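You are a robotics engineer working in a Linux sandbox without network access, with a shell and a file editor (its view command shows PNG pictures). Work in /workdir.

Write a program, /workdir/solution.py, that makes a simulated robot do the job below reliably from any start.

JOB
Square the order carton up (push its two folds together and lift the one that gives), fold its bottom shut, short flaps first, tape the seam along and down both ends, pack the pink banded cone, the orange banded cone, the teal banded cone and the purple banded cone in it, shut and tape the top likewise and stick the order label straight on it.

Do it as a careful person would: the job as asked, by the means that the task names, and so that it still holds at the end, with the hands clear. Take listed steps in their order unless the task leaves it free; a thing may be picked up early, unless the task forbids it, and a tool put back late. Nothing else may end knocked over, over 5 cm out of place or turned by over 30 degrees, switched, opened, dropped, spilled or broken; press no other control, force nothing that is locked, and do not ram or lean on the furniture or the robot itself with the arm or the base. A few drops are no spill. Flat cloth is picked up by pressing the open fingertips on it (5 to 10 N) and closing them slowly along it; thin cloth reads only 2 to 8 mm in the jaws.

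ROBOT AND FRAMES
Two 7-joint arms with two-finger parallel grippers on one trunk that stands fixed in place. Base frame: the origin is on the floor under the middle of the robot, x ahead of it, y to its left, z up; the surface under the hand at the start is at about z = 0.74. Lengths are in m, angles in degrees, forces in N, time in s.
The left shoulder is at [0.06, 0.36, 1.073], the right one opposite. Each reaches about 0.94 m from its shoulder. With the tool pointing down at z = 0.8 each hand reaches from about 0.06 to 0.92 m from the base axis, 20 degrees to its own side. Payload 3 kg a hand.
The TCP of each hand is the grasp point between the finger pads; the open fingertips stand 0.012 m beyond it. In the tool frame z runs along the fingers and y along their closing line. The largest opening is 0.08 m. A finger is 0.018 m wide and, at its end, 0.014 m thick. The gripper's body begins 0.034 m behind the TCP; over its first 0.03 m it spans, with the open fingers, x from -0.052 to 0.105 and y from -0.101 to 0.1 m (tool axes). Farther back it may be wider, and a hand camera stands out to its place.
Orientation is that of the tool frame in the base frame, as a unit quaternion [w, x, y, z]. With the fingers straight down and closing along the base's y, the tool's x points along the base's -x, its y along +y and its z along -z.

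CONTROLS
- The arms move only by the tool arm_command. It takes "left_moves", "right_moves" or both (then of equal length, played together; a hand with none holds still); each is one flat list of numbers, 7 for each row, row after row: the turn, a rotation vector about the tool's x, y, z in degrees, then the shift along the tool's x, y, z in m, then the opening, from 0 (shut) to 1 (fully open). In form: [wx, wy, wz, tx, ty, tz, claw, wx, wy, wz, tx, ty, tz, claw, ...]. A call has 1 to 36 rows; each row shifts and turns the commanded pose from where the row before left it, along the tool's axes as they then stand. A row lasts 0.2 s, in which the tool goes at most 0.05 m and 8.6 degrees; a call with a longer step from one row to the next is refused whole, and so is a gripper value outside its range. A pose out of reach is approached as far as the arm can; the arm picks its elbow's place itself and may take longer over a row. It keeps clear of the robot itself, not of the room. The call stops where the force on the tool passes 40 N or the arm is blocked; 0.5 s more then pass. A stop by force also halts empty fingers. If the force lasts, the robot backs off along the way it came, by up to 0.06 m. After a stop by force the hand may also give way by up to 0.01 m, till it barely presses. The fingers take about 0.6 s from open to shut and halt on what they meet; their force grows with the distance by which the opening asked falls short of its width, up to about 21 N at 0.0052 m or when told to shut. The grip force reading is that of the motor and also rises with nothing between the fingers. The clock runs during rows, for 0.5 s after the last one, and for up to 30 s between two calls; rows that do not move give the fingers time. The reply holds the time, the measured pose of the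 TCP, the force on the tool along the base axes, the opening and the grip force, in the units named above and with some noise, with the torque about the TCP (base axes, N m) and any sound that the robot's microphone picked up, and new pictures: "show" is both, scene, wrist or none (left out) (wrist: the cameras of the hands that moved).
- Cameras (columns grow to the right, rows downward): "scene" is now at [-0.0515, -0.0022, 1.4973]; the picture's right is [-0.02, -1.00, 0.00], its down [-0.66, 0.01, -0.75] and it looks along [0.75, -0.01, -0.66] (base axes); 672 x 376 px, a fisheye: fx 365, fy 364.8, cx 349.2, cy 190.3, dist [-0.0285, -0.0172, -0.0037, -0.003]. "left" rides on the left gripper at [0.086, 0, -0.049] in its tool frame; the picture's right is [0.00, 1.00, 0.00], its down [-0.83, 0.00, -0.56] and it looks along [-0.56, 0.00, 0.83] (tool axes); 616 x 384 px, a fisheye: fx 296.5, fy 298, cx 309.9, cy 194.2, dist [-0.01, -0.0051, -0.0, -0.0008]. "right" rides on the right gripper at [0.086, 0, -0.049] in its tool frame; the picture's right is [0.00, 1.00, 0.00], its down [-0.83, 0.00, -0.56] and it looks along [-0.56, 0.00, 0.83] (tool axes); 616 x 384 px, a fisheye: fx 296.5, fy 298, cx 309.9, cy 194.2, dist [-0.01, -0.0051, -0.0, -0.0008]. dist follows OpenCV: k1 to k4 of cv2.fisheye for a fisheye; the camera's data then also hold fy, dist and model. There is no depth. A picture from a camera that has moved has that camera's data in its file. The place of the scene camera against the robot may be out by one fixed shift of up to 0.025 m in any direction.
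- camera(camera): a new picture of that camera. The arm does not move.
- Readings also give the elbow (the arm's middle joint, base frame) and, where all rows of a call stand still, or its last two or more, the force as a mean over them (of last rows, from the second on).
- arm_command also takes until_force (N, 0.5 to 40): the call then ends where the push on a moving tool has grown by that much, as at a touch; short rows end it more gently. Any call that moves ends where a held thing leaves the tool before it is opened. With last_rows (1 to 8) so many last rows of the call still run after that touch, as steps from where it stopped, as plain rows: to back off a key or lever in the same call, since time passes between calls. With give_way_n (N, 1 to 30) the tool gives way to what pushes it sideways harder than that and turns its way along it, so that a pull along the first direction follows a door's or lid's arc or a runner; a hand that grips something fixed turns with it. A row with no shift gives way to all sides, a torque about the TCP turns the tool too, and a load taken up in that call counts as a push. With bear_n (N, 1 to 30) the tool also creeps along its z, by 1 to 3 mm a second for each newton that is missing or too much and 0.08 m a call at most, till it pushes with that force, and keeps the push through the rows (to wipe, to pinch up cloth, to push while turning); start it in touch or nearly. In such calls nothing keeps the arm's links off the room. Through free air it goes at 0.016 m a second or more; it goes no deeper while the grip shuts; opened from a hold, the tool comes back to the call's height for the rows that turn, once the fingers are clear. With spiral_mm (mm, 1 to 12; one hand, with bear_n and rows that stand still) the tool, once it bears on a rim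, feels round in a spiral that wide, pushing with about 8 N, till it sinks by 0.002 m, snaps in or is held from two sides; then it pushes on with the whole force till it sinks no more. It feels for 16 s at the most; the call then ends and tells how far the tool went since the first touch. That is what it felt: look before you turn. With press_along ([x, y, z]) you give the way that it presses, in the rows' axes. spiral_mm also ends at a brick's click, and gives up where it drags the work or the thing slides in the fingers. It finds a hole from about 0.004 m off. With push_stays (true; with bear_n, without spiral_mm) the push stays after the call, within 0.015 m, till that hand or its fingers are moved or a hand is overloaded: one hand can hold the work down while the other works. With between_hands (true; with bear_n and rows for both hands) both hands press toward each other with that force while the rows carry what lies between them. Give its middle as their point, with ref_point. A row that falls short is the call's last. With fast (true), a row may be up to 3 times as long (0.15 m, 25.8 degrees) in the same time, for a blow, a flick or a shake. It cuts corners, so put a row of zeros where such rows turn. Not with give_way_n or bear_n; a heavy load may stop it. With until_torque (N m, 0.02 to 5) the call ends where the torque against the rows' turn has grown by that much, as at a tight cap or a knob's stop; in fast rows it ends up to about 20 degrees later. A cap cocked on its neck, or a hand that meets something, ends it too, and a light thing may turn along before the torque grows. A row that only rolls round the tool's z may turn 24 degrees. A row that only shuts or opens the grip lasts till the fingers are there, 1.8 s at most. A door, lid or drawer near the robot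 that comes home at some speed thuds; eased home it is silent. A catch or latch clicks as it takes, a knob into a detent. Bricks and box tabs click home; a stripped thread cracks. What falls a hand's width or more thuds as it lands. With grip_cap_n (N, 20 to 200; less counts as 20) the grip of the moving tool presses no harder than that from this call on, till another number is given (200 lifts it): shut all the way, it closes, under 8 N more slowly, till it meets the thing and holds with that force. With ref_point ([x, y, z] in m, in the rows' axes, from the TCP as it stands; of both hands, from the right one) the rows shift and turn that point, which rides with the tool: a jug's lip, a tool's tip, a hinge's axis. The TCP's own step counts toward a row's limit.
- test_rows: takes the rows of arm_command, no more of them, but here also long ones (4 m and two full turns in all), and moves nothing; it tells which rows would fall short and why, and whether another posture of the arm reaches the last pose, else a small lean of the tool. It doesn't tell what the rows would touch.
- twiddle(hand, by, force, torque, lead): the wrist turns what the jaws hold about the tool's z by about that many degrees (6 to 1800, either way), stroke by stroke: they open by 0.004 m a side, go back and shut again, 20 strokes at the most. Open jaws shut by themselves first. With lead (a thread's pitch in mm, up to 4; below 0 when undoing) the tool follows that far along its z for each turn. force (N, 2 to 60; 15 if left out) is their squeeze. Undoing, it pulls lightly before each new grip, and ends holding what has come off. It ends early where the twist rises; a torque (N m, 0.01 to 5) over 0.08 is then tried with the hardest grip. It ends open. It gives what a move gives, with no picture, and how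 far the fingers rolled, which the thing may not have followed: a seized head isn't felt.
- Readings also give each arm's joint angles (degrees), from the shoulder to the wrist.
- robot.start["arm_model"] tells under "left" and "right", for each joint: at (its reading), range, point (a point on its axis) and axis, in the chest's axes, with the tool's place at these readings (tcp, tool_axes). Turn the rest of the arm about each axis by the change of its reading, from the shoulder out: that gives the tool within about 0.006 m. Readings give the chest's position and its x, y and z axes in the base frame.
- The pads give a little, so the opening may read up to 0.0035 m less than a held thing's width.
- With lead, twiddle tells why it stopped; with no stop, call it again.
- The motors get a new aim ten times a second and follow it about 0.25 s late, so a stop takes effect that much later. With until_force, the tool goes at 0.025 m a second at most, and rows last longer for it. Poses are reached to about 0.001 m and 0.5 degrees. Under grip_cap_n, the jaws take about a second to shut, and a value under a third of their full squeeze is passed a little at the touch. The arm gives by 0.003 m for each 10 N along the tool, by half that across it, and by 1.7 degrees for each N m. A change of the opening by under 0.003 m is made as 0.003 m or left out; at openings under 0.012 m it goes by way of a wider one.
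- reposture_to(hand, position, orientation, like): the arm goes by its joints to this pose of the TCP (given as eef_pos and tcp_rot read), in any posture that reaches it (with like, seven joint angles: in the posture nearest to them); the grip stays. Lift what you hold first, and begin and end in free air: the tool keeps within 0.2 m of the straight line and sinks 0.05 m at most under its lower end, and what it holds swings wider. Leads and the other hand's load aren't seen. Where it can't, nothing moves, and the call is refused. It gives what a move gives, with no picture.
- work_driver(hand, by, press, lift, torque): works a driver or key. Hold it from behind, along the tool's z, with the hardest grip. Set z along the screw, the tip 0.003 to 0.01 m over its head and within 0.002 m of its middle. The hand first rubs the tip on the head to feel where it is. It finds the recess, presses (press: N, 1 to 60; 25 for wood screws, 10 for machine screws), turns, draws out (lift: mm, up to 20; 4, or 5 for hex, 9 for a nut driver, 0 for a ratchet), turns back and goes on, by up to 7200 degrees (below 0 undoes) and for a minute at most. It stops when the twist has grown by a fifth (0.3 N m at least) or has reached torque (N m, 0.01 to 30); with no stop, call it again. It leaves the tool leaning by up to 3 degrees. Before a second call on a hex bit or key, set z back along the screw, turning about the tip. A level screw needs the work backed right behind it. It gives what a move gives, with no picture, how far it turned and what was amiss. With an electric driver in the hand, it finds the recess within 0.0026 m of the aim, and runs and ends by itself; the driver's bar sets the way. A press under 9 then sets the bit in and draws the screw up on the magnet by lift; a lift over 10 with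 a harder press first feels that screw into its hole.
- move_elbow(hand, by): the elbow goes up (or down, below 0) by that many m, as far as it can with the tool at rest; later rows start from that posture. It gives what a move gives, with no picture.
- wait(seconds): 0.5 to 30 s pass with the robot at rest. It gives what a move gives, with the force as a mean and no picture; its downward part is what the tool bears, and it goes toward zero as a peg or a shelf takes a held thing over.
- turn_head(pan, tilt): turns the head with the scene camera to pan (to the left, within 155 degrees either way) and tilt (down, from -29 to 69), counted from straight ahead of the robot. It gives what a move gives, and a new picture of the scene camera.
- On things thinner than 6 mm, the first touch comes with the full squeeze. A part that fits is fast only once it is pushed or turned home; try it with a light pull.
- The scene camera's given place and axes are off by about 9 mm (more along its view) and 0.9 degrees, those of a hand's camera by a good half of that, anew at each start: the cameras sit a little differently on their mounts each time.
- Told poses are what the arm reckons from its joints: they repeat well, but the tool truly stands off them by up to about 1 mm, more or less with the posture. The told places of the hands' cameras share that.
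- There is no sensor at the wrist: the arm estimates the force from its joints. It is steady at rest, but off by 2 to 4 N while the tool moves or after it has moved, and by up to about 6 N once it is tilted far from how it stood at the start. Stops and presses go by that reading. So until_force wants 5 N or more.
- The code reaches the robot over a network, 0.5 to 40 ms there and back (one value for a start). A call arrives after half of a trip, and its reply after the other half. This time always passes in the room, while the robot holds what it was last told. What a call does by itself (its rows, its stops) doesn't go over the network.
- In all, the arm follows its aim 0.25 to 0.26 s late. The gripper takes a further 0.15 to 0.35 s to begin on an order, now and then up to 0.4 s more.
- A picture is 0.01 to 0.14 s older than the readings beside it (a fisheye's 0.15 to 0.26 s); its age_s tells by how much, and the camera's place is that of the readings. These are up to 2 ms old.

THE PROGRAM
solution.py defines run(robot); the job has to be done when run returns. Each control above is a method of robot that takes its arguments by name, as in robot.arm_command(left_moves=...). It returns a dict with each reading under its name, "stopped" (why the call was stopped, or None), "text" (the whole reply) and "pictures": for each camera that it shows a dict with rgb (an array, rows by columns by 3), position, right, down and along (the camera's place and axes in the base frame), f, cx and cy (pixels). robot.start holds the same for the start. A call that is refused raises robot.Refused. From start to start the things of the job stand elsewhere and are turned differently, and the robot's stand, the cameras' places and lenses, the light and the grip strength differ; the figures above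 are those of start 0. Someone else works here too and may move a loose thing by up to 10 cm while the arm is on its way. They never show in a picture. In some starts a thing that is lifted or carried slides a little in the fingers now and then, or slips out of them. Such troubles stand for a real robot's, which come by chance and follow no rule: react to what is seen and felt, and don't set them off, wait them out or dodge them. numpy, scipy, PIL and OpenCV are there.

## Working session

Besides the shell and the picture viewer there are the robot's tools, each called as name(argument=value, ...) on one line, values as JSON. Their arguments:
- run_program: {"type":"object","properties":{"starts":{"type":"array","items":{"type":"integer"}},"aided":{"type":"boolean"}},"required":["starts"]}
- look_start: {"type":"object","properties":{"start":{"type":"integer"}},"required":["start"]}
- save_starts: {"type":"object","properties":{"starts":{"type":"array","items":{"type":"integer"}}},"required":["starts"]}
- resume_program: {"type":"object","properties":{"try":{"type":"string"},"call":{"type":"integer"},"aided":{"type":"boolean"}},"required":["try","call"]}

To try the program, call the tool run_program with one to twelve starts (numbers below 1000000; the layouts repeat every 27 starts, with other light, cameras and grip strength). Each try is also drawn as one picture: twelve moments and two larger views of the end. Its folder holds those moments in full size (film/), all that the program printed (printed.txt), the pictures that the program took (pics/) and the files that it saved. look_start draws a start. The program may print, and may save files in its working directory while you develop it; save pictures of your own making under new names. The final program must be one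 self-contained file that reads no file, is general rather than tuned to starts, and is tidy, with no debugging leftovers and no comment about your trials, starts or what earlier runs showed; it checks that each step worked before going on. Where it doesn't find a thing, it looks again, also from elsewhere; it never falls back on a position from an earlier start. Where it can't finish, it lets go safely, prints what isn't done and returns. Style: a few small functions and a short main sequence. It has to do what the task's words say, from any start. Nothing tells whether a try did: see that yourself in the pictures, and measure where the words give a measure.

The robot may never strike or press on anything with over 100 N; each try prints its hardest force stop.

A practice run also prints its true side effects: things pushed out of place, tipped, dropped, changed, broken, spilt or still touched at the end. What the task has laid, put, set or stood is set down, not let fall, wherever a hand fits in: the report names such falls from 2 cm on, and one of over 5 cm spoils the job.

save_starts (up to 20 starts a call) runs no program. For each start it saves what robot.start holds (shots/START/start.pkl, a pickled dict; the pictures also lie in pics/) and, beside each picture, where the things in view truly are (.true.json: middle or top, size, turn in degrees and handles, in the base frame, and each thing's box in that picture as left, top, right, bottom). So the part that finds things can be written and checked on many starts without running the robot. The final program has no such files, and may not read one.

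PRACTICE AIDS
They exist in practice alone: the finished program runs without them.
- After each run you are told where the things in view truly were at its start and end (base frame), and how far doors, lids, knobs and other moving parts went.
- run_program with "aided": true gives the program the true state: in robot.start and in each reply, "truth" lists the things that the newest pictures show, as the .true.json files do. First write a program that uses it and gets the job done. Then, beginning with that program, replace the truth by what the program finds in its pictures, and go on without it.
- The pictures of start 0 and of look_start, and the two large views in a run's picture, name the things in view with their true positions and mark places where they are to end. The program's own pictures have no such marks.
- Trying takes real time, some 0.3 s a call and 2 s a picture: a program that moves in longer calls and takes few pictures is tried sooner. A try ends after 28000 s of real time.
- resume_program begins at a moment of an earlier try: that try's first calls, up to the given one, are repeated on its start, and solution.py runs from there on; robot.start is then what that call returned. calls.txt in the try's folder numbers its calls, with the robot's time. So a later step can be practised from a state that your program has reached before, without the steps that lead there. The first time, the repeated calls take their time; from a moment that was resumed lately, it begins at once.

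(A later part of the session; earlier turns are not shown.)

```bash
cd /workdir; cat src/e_steps.py
```

```text
# ---------------------------------------------------------------- the steps

BENCH = Spot(0.56, 0.06, 10)     # where both arms work best on the carton, if there is room


def must(condition, what):
    if not condition:
        raise Failed(what)


def attempts(what, count=3):
    """Tries to be left by a return or break once the step has worked."""
    yield from range(count)
    raise Failed(what)


def between(start, end, count):
    return [start.toward(end, part) for part in np.linspace(0, 1, count + 1)[1:]]


def lift_for(room, body, start, end):
    """How high a body must be carried from one spot to another."""
    tries = np.array([[*spot[:3], 0] for spot in between(start, end, 10)])
    return 0.025 if room.gaps(spread_out(body, tries), ["edge"]).min() > 0.012 else 0.092


def pick_cone(room, colour, height, choices, goal):
    """Takes a cone by its yarn, with the choice of the tool's axes that suits best, and lifts it."""
    bot = room.bot

    def tightness(axes):
        gap = room.gaps(start.at(z=height) + HAND @ axes.T, [colour, "edge"]).min()
        return np.exp(-min(gap, 0.02) / 0.009) + room.strain(vec(*start[:3], 0)[None], {"right": [(Z * 0.19, axes)]})[0]

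    for _ in attempts("the %s cone could not be taken" % colour, 4):
        start = room.spots[colour]
        axes = min(choices, key=lambda axes: round(tightness(axes), 1))
        bot.fly({"right": [(start.at(z=0.19), axes), (start.at(z=height), axes), (goal.at(z=0.2), axes)]}, claw=0.85)
        spot = room.approach(colour, "right", lambda spot: (spot.at(z=0.14), axes))
        if not spot.near(start, 0.03, 180) or not bot.move({"right": (spot.at(z=height), axes)}, until_force=7):
            continue
        if 0.025 < bot.grip("right", 0) < 0.045 and bot.shift({"right": Z * 0.115}) and bot.opening("right") > 0.025:
            return axes
        bot.grip("right", 0.85)


def put_cone(bot, pose, claw, height):
    """Carries the held cone at that height over its place and lowers it there; False if it was lost on the way."""
    over = raised(pose, height)
    up = raised(bot.aim["right"], over[0][2] - bot.aim["right"][0][2])
    held = bot.move({"right": [up, over, raised(pose, 0.03)]}) and bot.opening("right") > 0.025
    if held:
        bot.move({"right": raised(pose, -0.001)}, until_force=6)
    bot.grip("right", claw)
    bot.shift({"right": Z * height})
    return held


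def free_places(room):
    """Bare places on the table's right end, apart from each other."""
    grid, places = level_grid(TABLE, 0.01, (room.spots["edge"].x, 0.85), (-0.8, -0.3)), []
    bare = np.nan_to_num([picture.sample(grid, "wood") for picture in room.pictures]).max(0)
    free = (ndimage.distance_transform_edt(np.pad(blur(bare, 1) > 0.5, 1))[1:-1, 1:-1] > 5) & (grid[..., 1] < -0.46)
    for point in sorted(grid[free], key=lambda point: np.linalg.norm((point[:2] - (0.52, -0.47)) * (1, 1.5))):
        others = places + [room.spots[colour] for colour in CONES]
        if not any(other.near(Spot(*point[:2]), 0.105, 180) for other in others):
            places.append(Spot(*point[:2]))
    return places


def clear_bench(room):
    """Stands the cones aside, out of the way of the work on the carton."""
    choices = [rot(Z, turn) @ frame(-Z, -X) for turn in (0, 30, -30, 60, -60, 90, -90)]
    choices += [rot(Z, turn) @ slanted(X, 62, -X) for turn in (25, 0, 50)]
    places, colours = free_places(room), [colour for colour in CONES if room.spots[colour].y > -0.46]
    must(len(places) >= len(colours), "there is no room to stand the cones aside")
    for colour, place in zip(sorted(colours, key=lambda colour: room.spots[colour].x + room.spots[colour].y), places):
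        for _ in attempts("the %s cone could not be stood aside" % colour):
            axes = pick_cone(room, colour, 0.075, choices, place)
            if put_cone(room.bot, (place.at(z=0.075), axes), 0.85, 0.12):
                room.spots[colour] = place
                break


def slide_flat(room):
    """Slides the flat carton, under two fingertips, to where both its folds can be reached."""
    bot, touch = room.bot, tip_pose(Z * 0.017, frame(-Z, -X))
    for _ in attempts("the flat carton could not be slid into the open", 5):
        spot = room.look("carton", SEARCH["carton"][0]).spot
        goal, cost = room.plan(OPENING, spot, FLAT)
        if cost(spot) < cost(goal) + 0.15:
            return spot
        hand = "left" if spot.y + goal.y > 0 else "right"
        bot.fly({hand: [spot.pose(raised(touch, 0.1)), goal.pose(touch)]}, claw=1)
        bot.move({hand: spot.pose(touch)}, step=0.03)
        if bot.press({hand: -Z}, 10, 2500, 0.02):
            pressed = spot.local(bot.aim[hand][0]), touch[1]
            bot.move({hand: [place.pose(pressed) for place in between(spot, goal, 4)]}, step=0.015, turn=3)
            room.spots["carton"] = goal


def open_out(room):
    """Pushes the flat carton's folds together and lifts the right one."""
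    bot = room.bot
    for _ in attempts("the carton would not open"):
        spot = slide_flat(room)
        ready, touch = spot.paths(fold_paths([2], 0.01)), spot.paths(fold_paths([2], 0))
        bot.fly(joined(above(ready, 0.12), ready, spot.paths(fold_paths([80], 0))), claw=1)
        bot.move(above(ready, 0.02))
        if bot.move(ready, until_force=10) and bot.move(touch, step=0.004) and \
                bot.press({"left": -spot.t, "right": spot.t}, 24, 2800, 0.025):
            pushed = Spot(*(spot.at() + bot.aim["right"][0] - touch["right"][0][0])[:2], spot.yaw)
            for angles, gap, step in (((6, 10, 14), 0, 0.002), ((20, 30, 40, 50, 60, 65, 70, 75, 80), 0, 0.005), ((55,), 0.035, 0.008)):
                bot.move({"right": pushed.paths(fold_paths(angles, gap))["right"]}, step=step)
        bot.shift({"left": spot.t * 0.016, "right": -spot.t * 0.016})
        room.spots["carton"] = spot.shifted(t=-0.008)
        angle = room.look("carton", lying_shape, (2, 60)).angle
        if angle > 24:
            return angle


def stand_up(room, angle):
    """Takes the opened carton by a bottom flap and stands it bottom up where it is to be squared."""
    bot = room.bot
    wish = room.plan(sealing(INVERTED), BENCH)[0]
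    goal = room.plan(SQUARING, Spot(wish.x, wish.y, -10))[0].shifted(turn=90 - diagonal(angle)[1])
    for _ in attempts("the opened carton could not be taken"):
        spot = room.spots["carton"]
        hand = "right" if spot.yaw < 40 * spot.y else "left"
        path = [spot.pose(pinch_pose(angle, SIDE[hand], *off)) for off in ((0.05, 0.09), (0.05, 0), (0, 0))]
        swing = [spot.pose(pose) for pose in stand_path(angle, SIDE[hand])]
        hanging = spot.shifted(-0.062 + 0.076 * sin(angle), 0.076 - 0.076 * cos(angle), 90)
        hold = hanging.local(swing[-1][0]) - Z * 0.015, rot(Z, -hanging.yaw) @ swing[-1][1]
        bot.fly({hand: path + swing[::3] + [place.pose(hold) for place in between(hanging, goal, 3)]}, claw=0.6)
        if bot.move({hand: path}, until_force=10) and 0.0015 < bot.grip(hand, 0) < 0.007:
            break
        bot.move({hand: path[::-1]}, claw=0.6)
        angle = room.look("carton", lying_shape, (15, 60)).angle
    bot.move({hand: swing}, step=0.03)
    lift = lift_for(room, footprint(corners(angle, 0)), hanging, goal)
    bot.move({hand: [place.pose(raised(hold, lift)) for place in [hanging] + between(hanging, goal, 3)]}, step=0.03, turn=5)
    bot.move({hand: goal.pose(raised(hold, -0.002))}, until_force=6)
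    bot.grip(hand, 0.5)
    bot.shift({hand: Z * 0.06})
    room.spots["carton"] = goal


def square_up(room):
    """Presses the standing carton's first folds together, past square, till it stays square by itself."""
    bot, past = room.bot, 138
    for attempt in attempts("the carton would not stay square", 5):
        spot, angle = room.look("carton", tube_shape(INVERTED), (20, 120))[:2]
        if angle > 83:
            return
        past += (88 - angle) * (attempt > 0)
        start = spot.shifted(turn=diagonal(angle)[1] - 90)
        end = room.plan(SQUARED, Spot(start.x, start.y, -28))[0]
        ready = pair(raised(corner_pose(angle, 0.04), 0.14), corner_pose(angle, 0.04))
        bot.fly(joined(start.paths(ready), end.paths(pair(corner_pose(125)))), claw=0)
        bot.move(start.paths(ready))
        bot.move(start.paths(pair(corner_pose(angle, 0.005))), step=0.015)
        bot.move(start.paths(pair(corner_pose(70))), step=0.005)
        bot.move(start.paths(pair(corner_pose(120))), step=0.008)
        bot.move(joined(*[place.paths(pair(corner_pose(120))) for place in between(start, end, 4)]), step=0.02, turn=4)
        bot.move(end.paths(pair(corner_pose(past))), step=0.005)
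        bot.move(end.paths(pair(corner_pose(80, 0.01), corner_pose(80, 0.04))), step=0.01)
        room.spots["carton"] = end.shifted(turn=90 - diagonal(90)[1])


def transport(room, goal, height, roll=0):
    """Clasps the carton by its long walls and sets it down at the goal; the hands start rolled by roll and end upright."""
    bot, spot = room.bot, room.spots["carton"]
    lift = max(lift_for(room, BOX, spot, goal), 0.1 * bool(roll))
    landing = INVERTED - height if roll else height
    ready = spot.paths(joined(clasp(0.32, 0.04, roll), clasp(height, 0.022, roll)))
    way = joined(*[place.paths(clasp(height + lift, -0.009, roll * (1 - n / 12)))
                   for n, place in enumerate([spot] + between(spot, goal, 12))])
    bot.fly(joined(ready, {hand: path[::3] for hand, path in way.items()}), claw=1)
    if bot.move(ready) and bot.move(spot.paths(clasp(height, -0.009, roll)), step=0.005):
        bot.move(joined(way, goal.paths(clasp(landing + 0.025, -0.009))), step=0.02, turn=6)
        bot.move(goal.paths(clasp(landing - 0.003, -0.009)), until_force=7)
        room.spots["carton"] = goal
    bot.shift({hand: -0.03 * axes[:, 2] for hand, (_, axes) in bot.aim.items()}, step=0.006)


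def carry(room, goal, top):
    """Takes the open carton by a long flap and sets it down at the goal."""
    bot, spot = room.bot, room.spots["carton"]
    hold, lift = (vec(0, -0.077, top + 0.057), frame(-Z, -X)), lift_for(room, BOX, spot, goal)
    bot.fly({"right": [spot.pose(raised(hold, 0.07)), goal.pose(hold)]}, claw=0.7)
    if bot.move({"right": spot.pose(hold)}, until_force=7) and 0.0015 < bot.grip("right", 0) < 0.007:
        bot.move({"right": [place.pose(raised(hold, lift)) for place in [spot] + between(spot, goal, 4)]}, step=0.02, turn=4)
        bot.move({"right": goal.pose(hold)}, until_force=6)
        room.spots["carton"] = goal
    bot.grip("right", 0.5)


def bring(room, need, shape, mover, wish=BENCH):
    """Finds the carton and, unless it stands well enough, has mover(goal) take it to where the need is met."""
    for _ in attempts("the carton could not be brought to a good place", 4):
        spot = room.look("carton", shape).spot
        goal, cost = room.plan(need, wish)
        if cost(spot) < cost(goal) + 0.12 and need.yaws[0] - 3 < spot.yaw < need.yaws[1] + 3:
            return spot
        mover(goal)
```

```bash
cd /workdir; cat src/f_seal.py; cat /tmp/t4h.py /tmp/t4.py; cat /tmp/res.sh /tmp/lg.sh /tmp/ed.py /tmp/show.py
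```

```text
def flap_angle(room, top, out, **options):
    """Finds the carton and how far its short or long upper flaps are folded inward."""
    return room.look("carton", flaps_shape(top, out), (-80, 110), **options).angle


def fold_short(room, top):
    """Folds the short flaps so far in that they stay level."""
    bot = room.bot
    for attempt in attempts("the short flaps would not stay folded", 4):
        angle, spot = flap_angle(room, top, X), room.spots["carton"]
        if angle > 85.5:
            return
        ready, most = short_pose(top, angle, 1, 0.012), 174 + 3 * attempt
        fold = [short_pose(top, a, 1) for a in [*np.linspace(angle, most, 15), most, most, most, 140, 120, 90]]
        bot.fly(spot.paths(pair(raised(ready, 0.035), ready, *fold[::4])), claw=1)
        if bot.move(spot.paths(pair(ready)), until_force=10):
            bot.move(spot.paths(pair(*fold, raised(fold[-1], 0.1))), step=0.02)


def fold_long(room, top, angle):
    """Shuts the long flaps and leaves the right hand holding both of them down; False if they don't lie flat."""
    bot, spot = room.bot, room.spots["carton"]
    point, axes = long_pose(top, angle, 1, 0.015)
    fold = [long_pose(top, a, 1) for a in np.linspace(angle, 90, 12)] + [long_pose(top, 90, 1, -0.004)]
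    across = [pin_pose(top, *place, 30, 0.002) for place in ((0, -0.039, 90), (0.045, -0.02, 100), (0.045, 0, 115))]
    bot.fly(spot.paths(joined(pair((point - 0.09 * axes[:, 2] + Z * 0.04, axes), *fold[::4]), {"right": across})), claw=1)
    if not (bot.move(spot.paths(pair((point, axes))), step=0.03) and bot.move(spot.paths(pair(*fold)), step=0.02)):
        return False
    bot.move(spot.paths({"left": [pin_pose(top, 0, 0.043, -90, 38, -0.008)], "right": across[:1]}), step=0.01)
    bot.move(spot.paths({"right": across[1:]}), step=0.01, turn=4)
    bot.move({"right": spot.pose(pin_pose(top, 0.045, 0, 115, 30, -0.011))}, step=0.005)
    bot.pinning = "right"
    bot.move(spot.paths({"left": [pin_pose(top, 0, t, -90, 38, up) for t, up in ((0.06, 0.03), (0.15, 0.12))]}))
    return flap_angle(room, top, Y, hands=["left"], reach=0.03) > 70


def take_gun(room):
    bot, hover = room.bot, handle_pose(0.22, 0.09)
    for _ in attempts("the tape gun could not be taken"):
        bot.fly(room.spots["gun"].paths({"left": [hover, handle_pose()]}), claw=0.8)
        spot = room.approach("gun", "left", lambda spot: spot.pose(hover))
        bot.move({"left": spot.pose(handle_pose(0.05))})
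        if bot.move({"left": spot.pose(handle_pose())}, until_force=8) and 0.018 < bot.grip("left", 0) < 0.026:
            bot.move({"left": spot.pose(handle_pose(0.1))}, step=0.02)
            if bot.move({"left": spot.pose(handle_pose(0.3))}) and bot.opening("left") > 0.018:
                return
        bot.grip("left", 0.8)


def gun_slip(bot):
    """How far the gun has slid and drooped in the left hand, as the camera there sees its roll of tape."""
    picture, (point, axes) = bot.picture("left"), bot.pose("left")

    def score(tries, size):
        turns = Rotation.from_euler("y", tries[:, 2:3], degrees=True).as_matrix() @ axes.T
        hubs, width = HUB + tries[:, None, :3] * [1, 1, 0], 0.0002 + 0.006 * size
        band, beside = (point + np.hstack([ring(hubs, 0.038 + way, 72), ring(hubs, 0.0535 - way, 72)]) @ turns
                        for way in (width, -width))
        step = np.linalg.norm(picture.sample(band) - picture.sample(beside), axis=-1)
        marks = step / (step + 0.3) + picture.sample(band, "tape")
        return np.nansum(marks, 1) / (np.isfinite(marks).sum(1) + 5)

    best = anneal(score, vec(-0.03, -0.004, -5, 0), vec(0.03, 0.004, 35, 0), 2000)
    must(bot.opening("left") > 0.018 and score(best[None], 0.3)[0] > 0.8, "the tape gun is not in the hand")
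    return {"slide": best[0], "droop": best[2]}


def put_gun(room):
    bot, spot = room.bot, room.spots["gun"]
    bot.fly(spot.paths({"left": [handle_pose(0.3), handle_pose()]}))
    ahead = -gun_slip(bot)["slide"]
    bot.move({"left": spot.pose(handle_pose(0.11, ahead))})
    bot.move({"left": spot.pose(handle_pose(0.001, ahead))}, step=0.01)
    bot.grip("left", 0.8)
    bot.shift({"left": Z * 0.1})


class Taping:
    """The tape gun in the left hand at the carton's upper seam; bare holds the places on the end walls that lack tape."""

    def __init__(self, room, top, bare):
        self.bot, self.spot, self.top, self.bare = room.bot, room.spots["carton"], top, bare
        self.grasp, self.shut, self.pry = gun_slip(self.bot), self.bot.opening("left"), 0

    def roll(self, *places, step=0.005, turn=8):
        poses = [self.spot.pose(roller_pose(self.top, *place, **self.grasp, pry=self.pry)) for place in places]
        self.bot.heard = ""
        must(self.bot.move({"left": poses}, step=step, turn=turn) and self.bot.opening("left") > 0.018, "the tape run broke off")
        return self.bot.heard

    def along_wall(self, way, places):
        """Twists the roller onto an end wall, harder and harder till the tape is heard to go on at each place."""
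        self.pry = 3.5 * way
        for place in places:
            while "rip" not in self.roll(place):
                if place not in self.bare or abs(self.pry) > 18:
                    break
                self.pry += 1.5 * way
            else:
                self.bare.discard(place)

    def onto_top(self):
        """Takes the roller over the near corner and finds the height at which it bears on the flaps."""
        self.roll((-0.12, 0.008, -3), (-0.117, 0.019, -3))
        self.pry = (self.bot.opening("left") - self.shut) / PRYING
        self.roll((-0.099, 0.019, -3))
        must(self.bot.press({"left": -Z}, 7.5, 2700, 0.02), "the roller found no carton")
        sunk = self.bot.aim["left"][0][2] - self.spot.z - roller_pose(self.top, 0, 0.01, -3, **self.grasp)[0][2]
        self.spot, self.pry = self.spot.shifted(z=sunk), (self.bot.opening("left") - self.shut) / PRYING


def run_tape(room, top, bare):
    """Rolls tape up the near wall, along the seam and down the far wall, and cuts it by tipping the gun."""
    bot, spot = room.bot, room.spots["carton"]
    way_in = (-0.02, 0.06, 0, 0.16), (-0.06, 0.04, 0, 0.04), (-0.135, 0.03, -3), (-0.135, -0.05, -3)
    side_pin = [spot.pose(pin_pose(top, 0, -0.058, 90, 38, up)) for up in (0.02, -0.011)]
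    bot.fly(spot.paths({"left": [roller_pose(top, *place) for place in (*way_in, (0, 0.01, 15), FAR_END[-1])]}))
    gun = Taping(room, top, bare)
    gun.roll(*way_in, step=0.045)
    gun.along_wall(1, NEAR_END)
    gun.onto_top()
    gun.roll((-0.075, 0.01, 5))
    bot.move({"right": [raised(bot.aim["right"], 0.025), side_pin[0]]})
    bot.move({"right": side_pin[1]}, step=0.01)
    gun.roll((0, 0.01, 12), (0.104, 0.009, 25), step=0.008)
    gun.roll((0.118, 0.014, 35), (0.129, 0.008, 47), (0.129, -0.012, 58))
    gun.along_wall(-1, FAR_END)
    any("snap" in gun.roll((0.121, -0.05, lean), turn=3) for lean in (40, 35, 30))
    gun.roll((0.145, -0.05, 40))
    gun.roll((0.145, 0.05, 25), (0.02, 0.08, 0, 0.16), step=0.02)


def tape_on_top(room, top):
    """Whether the last pictures show tape all along the seam of a top at that height."""
    seam = room.spots["carton"].place(lattice(np.linspace(-0.095, 0.095, 12), (-0.006, 0.006), top + 0.002))
    return np.nanmean([picture.sample(seam, "tape") for picture in room.pictures]) > 0.8


def seal(room, top):
    """Shuts and tapes the carton's upper end, short flaps first."""
    bot, bare = room.bot, set(NEAR_END + FAR_END)
    for _ in attempts("the seam could not be taped", 4):
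        angle = flap_angle(room, top, Y)
        if angle < 30:
            fold_short(room, top)
        if fold_long(room, top, angle):
            take_gun(room)
            with suppress(Failed):
                run_tape(room, top, bare)
            bot.pinning = None
            put_gun(room)
        bot.pinning = None
        room.look("carton", shut_shape(top))
        if tape_on_top(room, top) and not bare:
            return


def turn_over(room):
    """Turns the carton bottom down, onto a place where its top can be sealed."""
    top = sealing(UPRIGHT)
    need = Need(joined(top.paths, FLIPPING.paths), top.body, top.yaws)
    for _ in attempts("the carton could not be turned over"):
        transport(room, room.plan(need, room.spots["carton"])[0], 0.117, -180)
        room.look("carton", tube_shape(UPRIGHT))
        if not tape_on_top(room, INVERTED):
            break
    bring(room, top, tube_shape(UPRIGHT), lambda goal: carry(room, goal, UPRIGHT), room.spots["carton"])


def splay(room):
    """Bends the top flaps outward, out of the packing hand's way."""
    bot, spot = room.bot, room.spots["carton"]
    for pose, most, rest in ((long_pose, -105, -50), (short_pose, -60, -20)):
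        ready = pose(UPRIGHT, 0, -1, 0.008)
        bend = [pose(UPRIGHT, angle, -1) for angle in [*range(0, most - 1, -15), most + 20, rest]]
        bot.fly(spot.paths(pair(raised(ready, 0.07), *bend[::3])), claw=1)
        bot.move(spot.paths(pair(ready, *bend, raised(bend[-1], 0.08))), step=0.02)
    must(flap_angle(room, UPRIGHT, Y) < -35, "the top flaps would not stay open")


def pack(room, colour, place):
    """Stands a cone at that place (s, t) in the carton."""
    bot, (axes, pose) = room.bot, packing_poses(*place)
    for _ in attempts("the %s cone could not be packed" % colour):
        spot = room.spots["carton"]
        pick_cone(room, colour, 0.086, [rot(Z, spot.yaw) @ axes], spot)
        if put_cone(bot, spot.pose(pose), 0.56, 0.21):
            del room.spots[colour]
            return


def take_label(room):
    """Peels the label off its feeder by the end that stands proud."""
    bot, end = room.bot, vec(-0.053, 0, 0.082)
    for _ in attempts("the label could not be taken"):
        path = [label_pose(end + off, 35) for off in (Z * 0.1 - X * 0.06, -X * 0.05, 0)]
        bot.fly(joined(room.spots["label"].paths({"right": path}), room.spots["carton"].paths({"right": lay_path()})), claw=0.4)
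        spot = room.approach("label", "right", lambda spot: spot.pose(path[0]))
        bot.move({"right": spot.pose(path[1])})
        bot.move({"right": spot.pose(path[2])}, step=0.01)
        bot.grip("right", 0)
        bot.move({"right": [spot.pose(label_pose(end + (s, 0, z), 35)) for s, z in ((-0.01, 0.01), (-0.03, 0.05))]}, step=0.005)
        bot.move({"right": spot.pose(label_pose(end + (-0.05, 0, 0.19), 35))}, step=0.01)
        if bot.opening("right") > 0.0002:
            return


def stick_label(room):
    """Rolls the label down on the carton's top, beside the tape, and presses it on."""
    bot = room.bot
    room.spots["lane"] = room.spots["label"]
    spot = bring(room, LABELLING, shut_shape(UPRIGHT), lambda goal: transport(room, goal, 0.09), room.spots["carton"])
    take_label(room)
    lay = lay_path()
    bot.move(spot.paths({"right": [raised(lay[0], 0.07), raised(lay[0], 0.02)]}), step=0.02, turn=4)
    bot.move(spot.paths({"right": lay}), step=0.005)
    bot.grip("right", 0.2)
    away = [label_pose(vec(s, -0.037, UPRIGHT + z), dip) for s, z, dip in ((-0.055, 0.036, 52), (-0.075, 0.042, 55), (-0.09, 0.062, 55))]
    bot.move(spot.paths({"right": away}), step=0.005)
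    taps = [tip_pose(vec(s, -0.037, UPRIGHT + z), frame(-Z, -Y)) for s in (0.04, 0, -0.04) for z in (0.03, -0.001, 0.03)]
    bot.move(spot.paths({"right": [raised(away[-1], 0.04), raised(taps[0], 0.04)]}), claw=0)
    bot.move(spot.paths({"right": taps}), step=0.01)
    room.spots["label"] = spot.shifted(0, -0.037)
    stuck = room.look("label", stuck_shape).spot
    must(stuck.near(room.spots["carton"].shifted(0, -0.037), 0.03, 6), "the label is not straight")
def tru(bot):
    NCALL[0]+=1; T={t['name']:t for t in bot.robot.camera(camera='scene').get('truth') or []}
    for n,t in T.items():
        if n in('order carton left wall','order carton right wall'): return t['now']
        if n in('order carton back wall',): return 180-t['now']
def tipc(side,gap,h,lean):
    axes=rot(X,lean*side)@frame(-Z,Y*side); return tip_pose(vec(0,side*(0.183+gap),h)+0.009*axes[:,0],axes)
def P(*a): print(*a,file=open('feel.txt','a'))
def variants(room,vs):
    bot=room.bot; spot=room.look("carton", SEARCH["carton"][0]).spot
    def go(gl,gr,hl,hr,ll,lr,**k): return bot.move(spot.paths({'left':[tipc(1,gl,hl,ll)],'right':[tipc(-1,gr,hr,lr)]}),**k)
    bot.fly(spot.paths({'left':[tipc(1,.012,.12,0),tipc(1,.012,0,0)],'right':[tipc(-1,.012,.12,0),tipc(-1,.012,0,0)]}),claw=1)
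    for ll,lr,h,l2,r2,up in vs:
        go(.012,.012,.02,.02,ll,lr); go(.012,.012,h,h,ll,lr); g=0; out=[]
        f=lambda:(bot.force('left')-bot.force('right'))@spot.t/2
        for _ in range(8):
            go(g,g,h,h,ll,lr,step=.004)
            if f()>14: break
            g-=max(.001,(16-f())/2800)
        out.append('g%.0f f%.0f a%s'%(g*1e3,f(),tru(bot)))
        go(g,g,h+up,h+up+.012,l2,r2,step=.003,turn=3); out.append('f%.0f a%s'%(f(),tru(bot)))
        go(g-.004,g-.004,h+up,h+up+.025,l2,r2,step=.003); out.append('f%.0f a%s'%(f(),tru(bot)))
        go(g+.003,g+.003,h,h+.002,ll,lr,step=.005); go(.012,.012,h,h+.002,ll,lr,step=.005)
        P((ll,lr,h,l2,r2,up),' | '.join(out))
def tru(bot):
    NCALL[0]+=1; T={t['name']:t for t in bot.robot.camera(camera='scene').get('truth') or []}
    for n,t in T.items():
        if n in('order carton left wall','order carton right wall'): return t['now']
        if n in('order carton back wall',): return 180-t['now']
def tipc(side,gap,h,lean):
    axes=rot(X,lean*side)@frame(-Z,Y*side); return tip_pose(vec(0,side*(0.183+gap),h)+0.009*axes[:,0],axes)
def P(*a): print(*a,file=open('feel.txt','a'))
def variants(room,vs):
    bot=room.bot; spot=room.look("carton", SEARCH["carton"][0]).spot
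    def go(gl,gr,hl,hr,ll,lr,**k): return bot.move(spot.paths({'left':[tipc(1,gl,hl,ll)],'right':[tipc(-1,gr,hr,lr)]}),**k)
    bot.fly(spot.paths({'left':[tipc(1,.012,.12,0),tipc(1,.012,0,0)],'right':[tipc(-1,.012,.12,0),tipc(-1,.012,0,0)]}),claw=1)
    for ll,lr,h,l2,r2,up in vs:
        go(.012,.012,.02,.02,ll,lr); go(.012,.012,h,h,ll,lr); g=0; out=[]
        f=lambda:(bot.force('left')-bot.force('right'))@spot.t/2
        for _ in range(8):
            go(g,g,h,h,ll,lr,step=.004)
            if f()>14: break
            g-=max(.001,(16-f())/2800)
        out.append('g%.0f f%.0f a%s'%(g*1e3,f(),tru(bot)))
        go(g,g,h+up,h+up+.012,l2,r2,step=.003,turn=3); out.append('f%.0f a%s'%(f(),tru(bot)))
        go(g-.004,g-.004,h+up,h+up+.025,l2,r2,step=.003); out.append('f%.0f a%s'%(f(),tru(bot)))
        go(g+.003,g+.003,h,h+.002,ll,lr,step=.005); go(.012,.012,h,h+.002,ll,lr,step=.005)
        P((ll,lr,h,l2,r2,up),' | '.join(out))
def shape(room):
    bot=room.bot; p=vec(.5,-.33,TABLE)
    bot.fly({'right':(p+Z*.1,frame(-Z,-Y))},claw=1)
    for name,claw,ax,ls in (('side',1,X,(0,8,16,25,35)),('side-',1,X,(-8,-20)),('back',0,Y,(0,8,16,28))):
        out=[]
        for l in ls:
            R=rot(ax,l)@frame(-Z,-Y); h=(.009 if ax is X else .014)*abs(sin(l))
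            bot.move({'right':tip_pose(p+Z*(h+.01),R)},claw=claw); bot.move({'right':tip_pose(p+Z*(h-.004),R)},step=.004)
            q,Q=bot.pose('right'); out.append('%d:%.1f(%.0fN)'%(l,(q+TIP*Q[:,2]-p)[2]*1e3,bot.force('right')[2]))
            bot.shift({'right':Z*.02})
        P(name,*out)
def hard(room,vs):
    bot=room.bot; spot=room.look("carton", SEARCH["carton"][0]).spot
    def go(gl,gr,hl,hr,ll,lr,**k): return bot.move(spot.paths({'left':[tipc(1,gl,hl,ll)],'right':[tipc(-1,gr,hr,lr)]}),**k)
    bot.fly(spot.paths({'left':[tipc(1,.012,.12,0),tipc(1,.012,0,0)],'right':[tipc(-1,.012,.12,0),tipc(-1,.012,0,0)]}),claw=1)
    f=lambda:(bot.force('left')-bot.force('right'))@spot.t/2
    for ll,lr,hl,hr in vs:
        go(.012,.012,.02,.02,ll,lr); go(.012,.012,hl,hr,ll,lr); g=-.002; out=[]
        for _ in range(6):
            go(g,g,hl,hr,ll,lr,step=.004)
            if f()>27: break
            g-=max(.001,(30-f())/2600)
        out.append('g%.0f f%.0f a%s'%(g*1e3,f(),tru(bot)))
        for up in (.012,.03,.05):
            go(g,g-up*up/.72,hl,hr+up,ll,lr,step=.004); bot.call('wait',seconds=2); out.append('f%.0f a%s'%(f(),tru(bot)))
        go(g+.006,g+.006,hl,hr+.002,ll,lr,step=.005); go(.012,.012,hl,hr+.002,ll,lr,step=.005)
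        P((ll,lr,hl,hr),' | '.join(out))
def s_x(room):
    room.spots['carton']=Spot(.55,.032,-24.8); room.bot.aim={h:room.bot.pose(h) for h in SIDE}
    shape(room); hard(room,[(0,0,.0005,.001),(4,4,.0005,.003),(0,0,.004,.008),(-4,8,.002,.002),(0,0,.005,.001)])
STEPS=[('open',s_x)]
def run(robot): dev_run(robot, STEPS)
#!/bin/bash
# usage: res.sh steps-file run step   -> builds solution.py for a resume, prints the call number
cd /workdir; sed "s/dev_run(robot, STEPS)/dev_run(robot, STEPS, ('$2', '$3'))/" $1 > /tmp/t_res.py; ./mk.sh src/[a-z]_*.py src/dbg.py /tmp/t_res.py; grep "===== $3" runs/$2/log.txt
#!/bin/bash
# lg.sh run [from-step] [lines]
f=$(ls -d /workdir/runs/$1*|head -1)/log.txt; sed -n "/===== ${2:-}/,\$p" $f | sed -E 's/^\[([0-9]+) [0-9]+\]/\1/; s/ a0 / /g; s/ o80//g; s/e-?[01],-?[01],-?[01] //g; s/ guess [^ ]+//; s/stopped in //; s/ +$//; s/^([0-9]+) [a-z_]+\/(fold_|run_t|take_|put_|pick_|transp)/\1 \2/' | cut -c1-170 | head -${3:-80}
def ed(f,*pairs):
    s=open('/workdir/src/'+f).read()
    for a,b in zip(pairs[::2],pairs[1::2]):
        assert s.count(a)==1,(s.count(a),a)
        s=s.replace(a,b)
    open('/workdir/src/'+f,'w').write(s)
def redef(f,name,new):
    import re
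    s=open('/workdir/src/'+f).read(); m=re.search(r'^( *)def %s\(.*\n(?:(?:\1 .*)?\n)*'%name,s,re.M); assert m,name
    tail=m.group(0)[len(m.group(0).rstrip('\n')):]
    open('/workdir/src/'+f,'w').write(s[:m.start()]+new.strip('\n')+tail+s[m.end():])
# usage: show.py run fitnumber [scale]  -> v/a.png
exec(open('/tmp/lib.py').read())
run=glob.glob('runs/%s*'%sys.argv[1])[0]; k=float(os.environ.get('K',1.3)); ims=[]
for n in sys.argv[2:]:
    f='%s/f%03d.pkl'%(run,int(n)); F=pickle.load(open(f,'rb')) if os.path.exists(f) else dict(pics=[int(n)],lines=[])
    for m in F['pics'][-2:]:
        p=loadp(glob.glob('%s/p%03d_*'%(run,m))[0]); im=cv2.resize(bgr(p.data['rgb']),None,fx=k,fy=k,interpolation=cv2.INTER_CUBIC)
        for l in F['lines']: cv2.polylines(im,[np.int32(((p.pixels(l)+.5)*k-.5)*16)],False,(0,255,0),1,cv2.LINE_AA,4)
        ims.append(im[:int(320*k)])
if len(ims)%2 and len(ims)>1: ims.append(0*ims[0])
cv2.imwrite('v/a.png',np.vstack([np.hstack(ims[i:i+2]) for i in range(0,len(ims),2)]))
```

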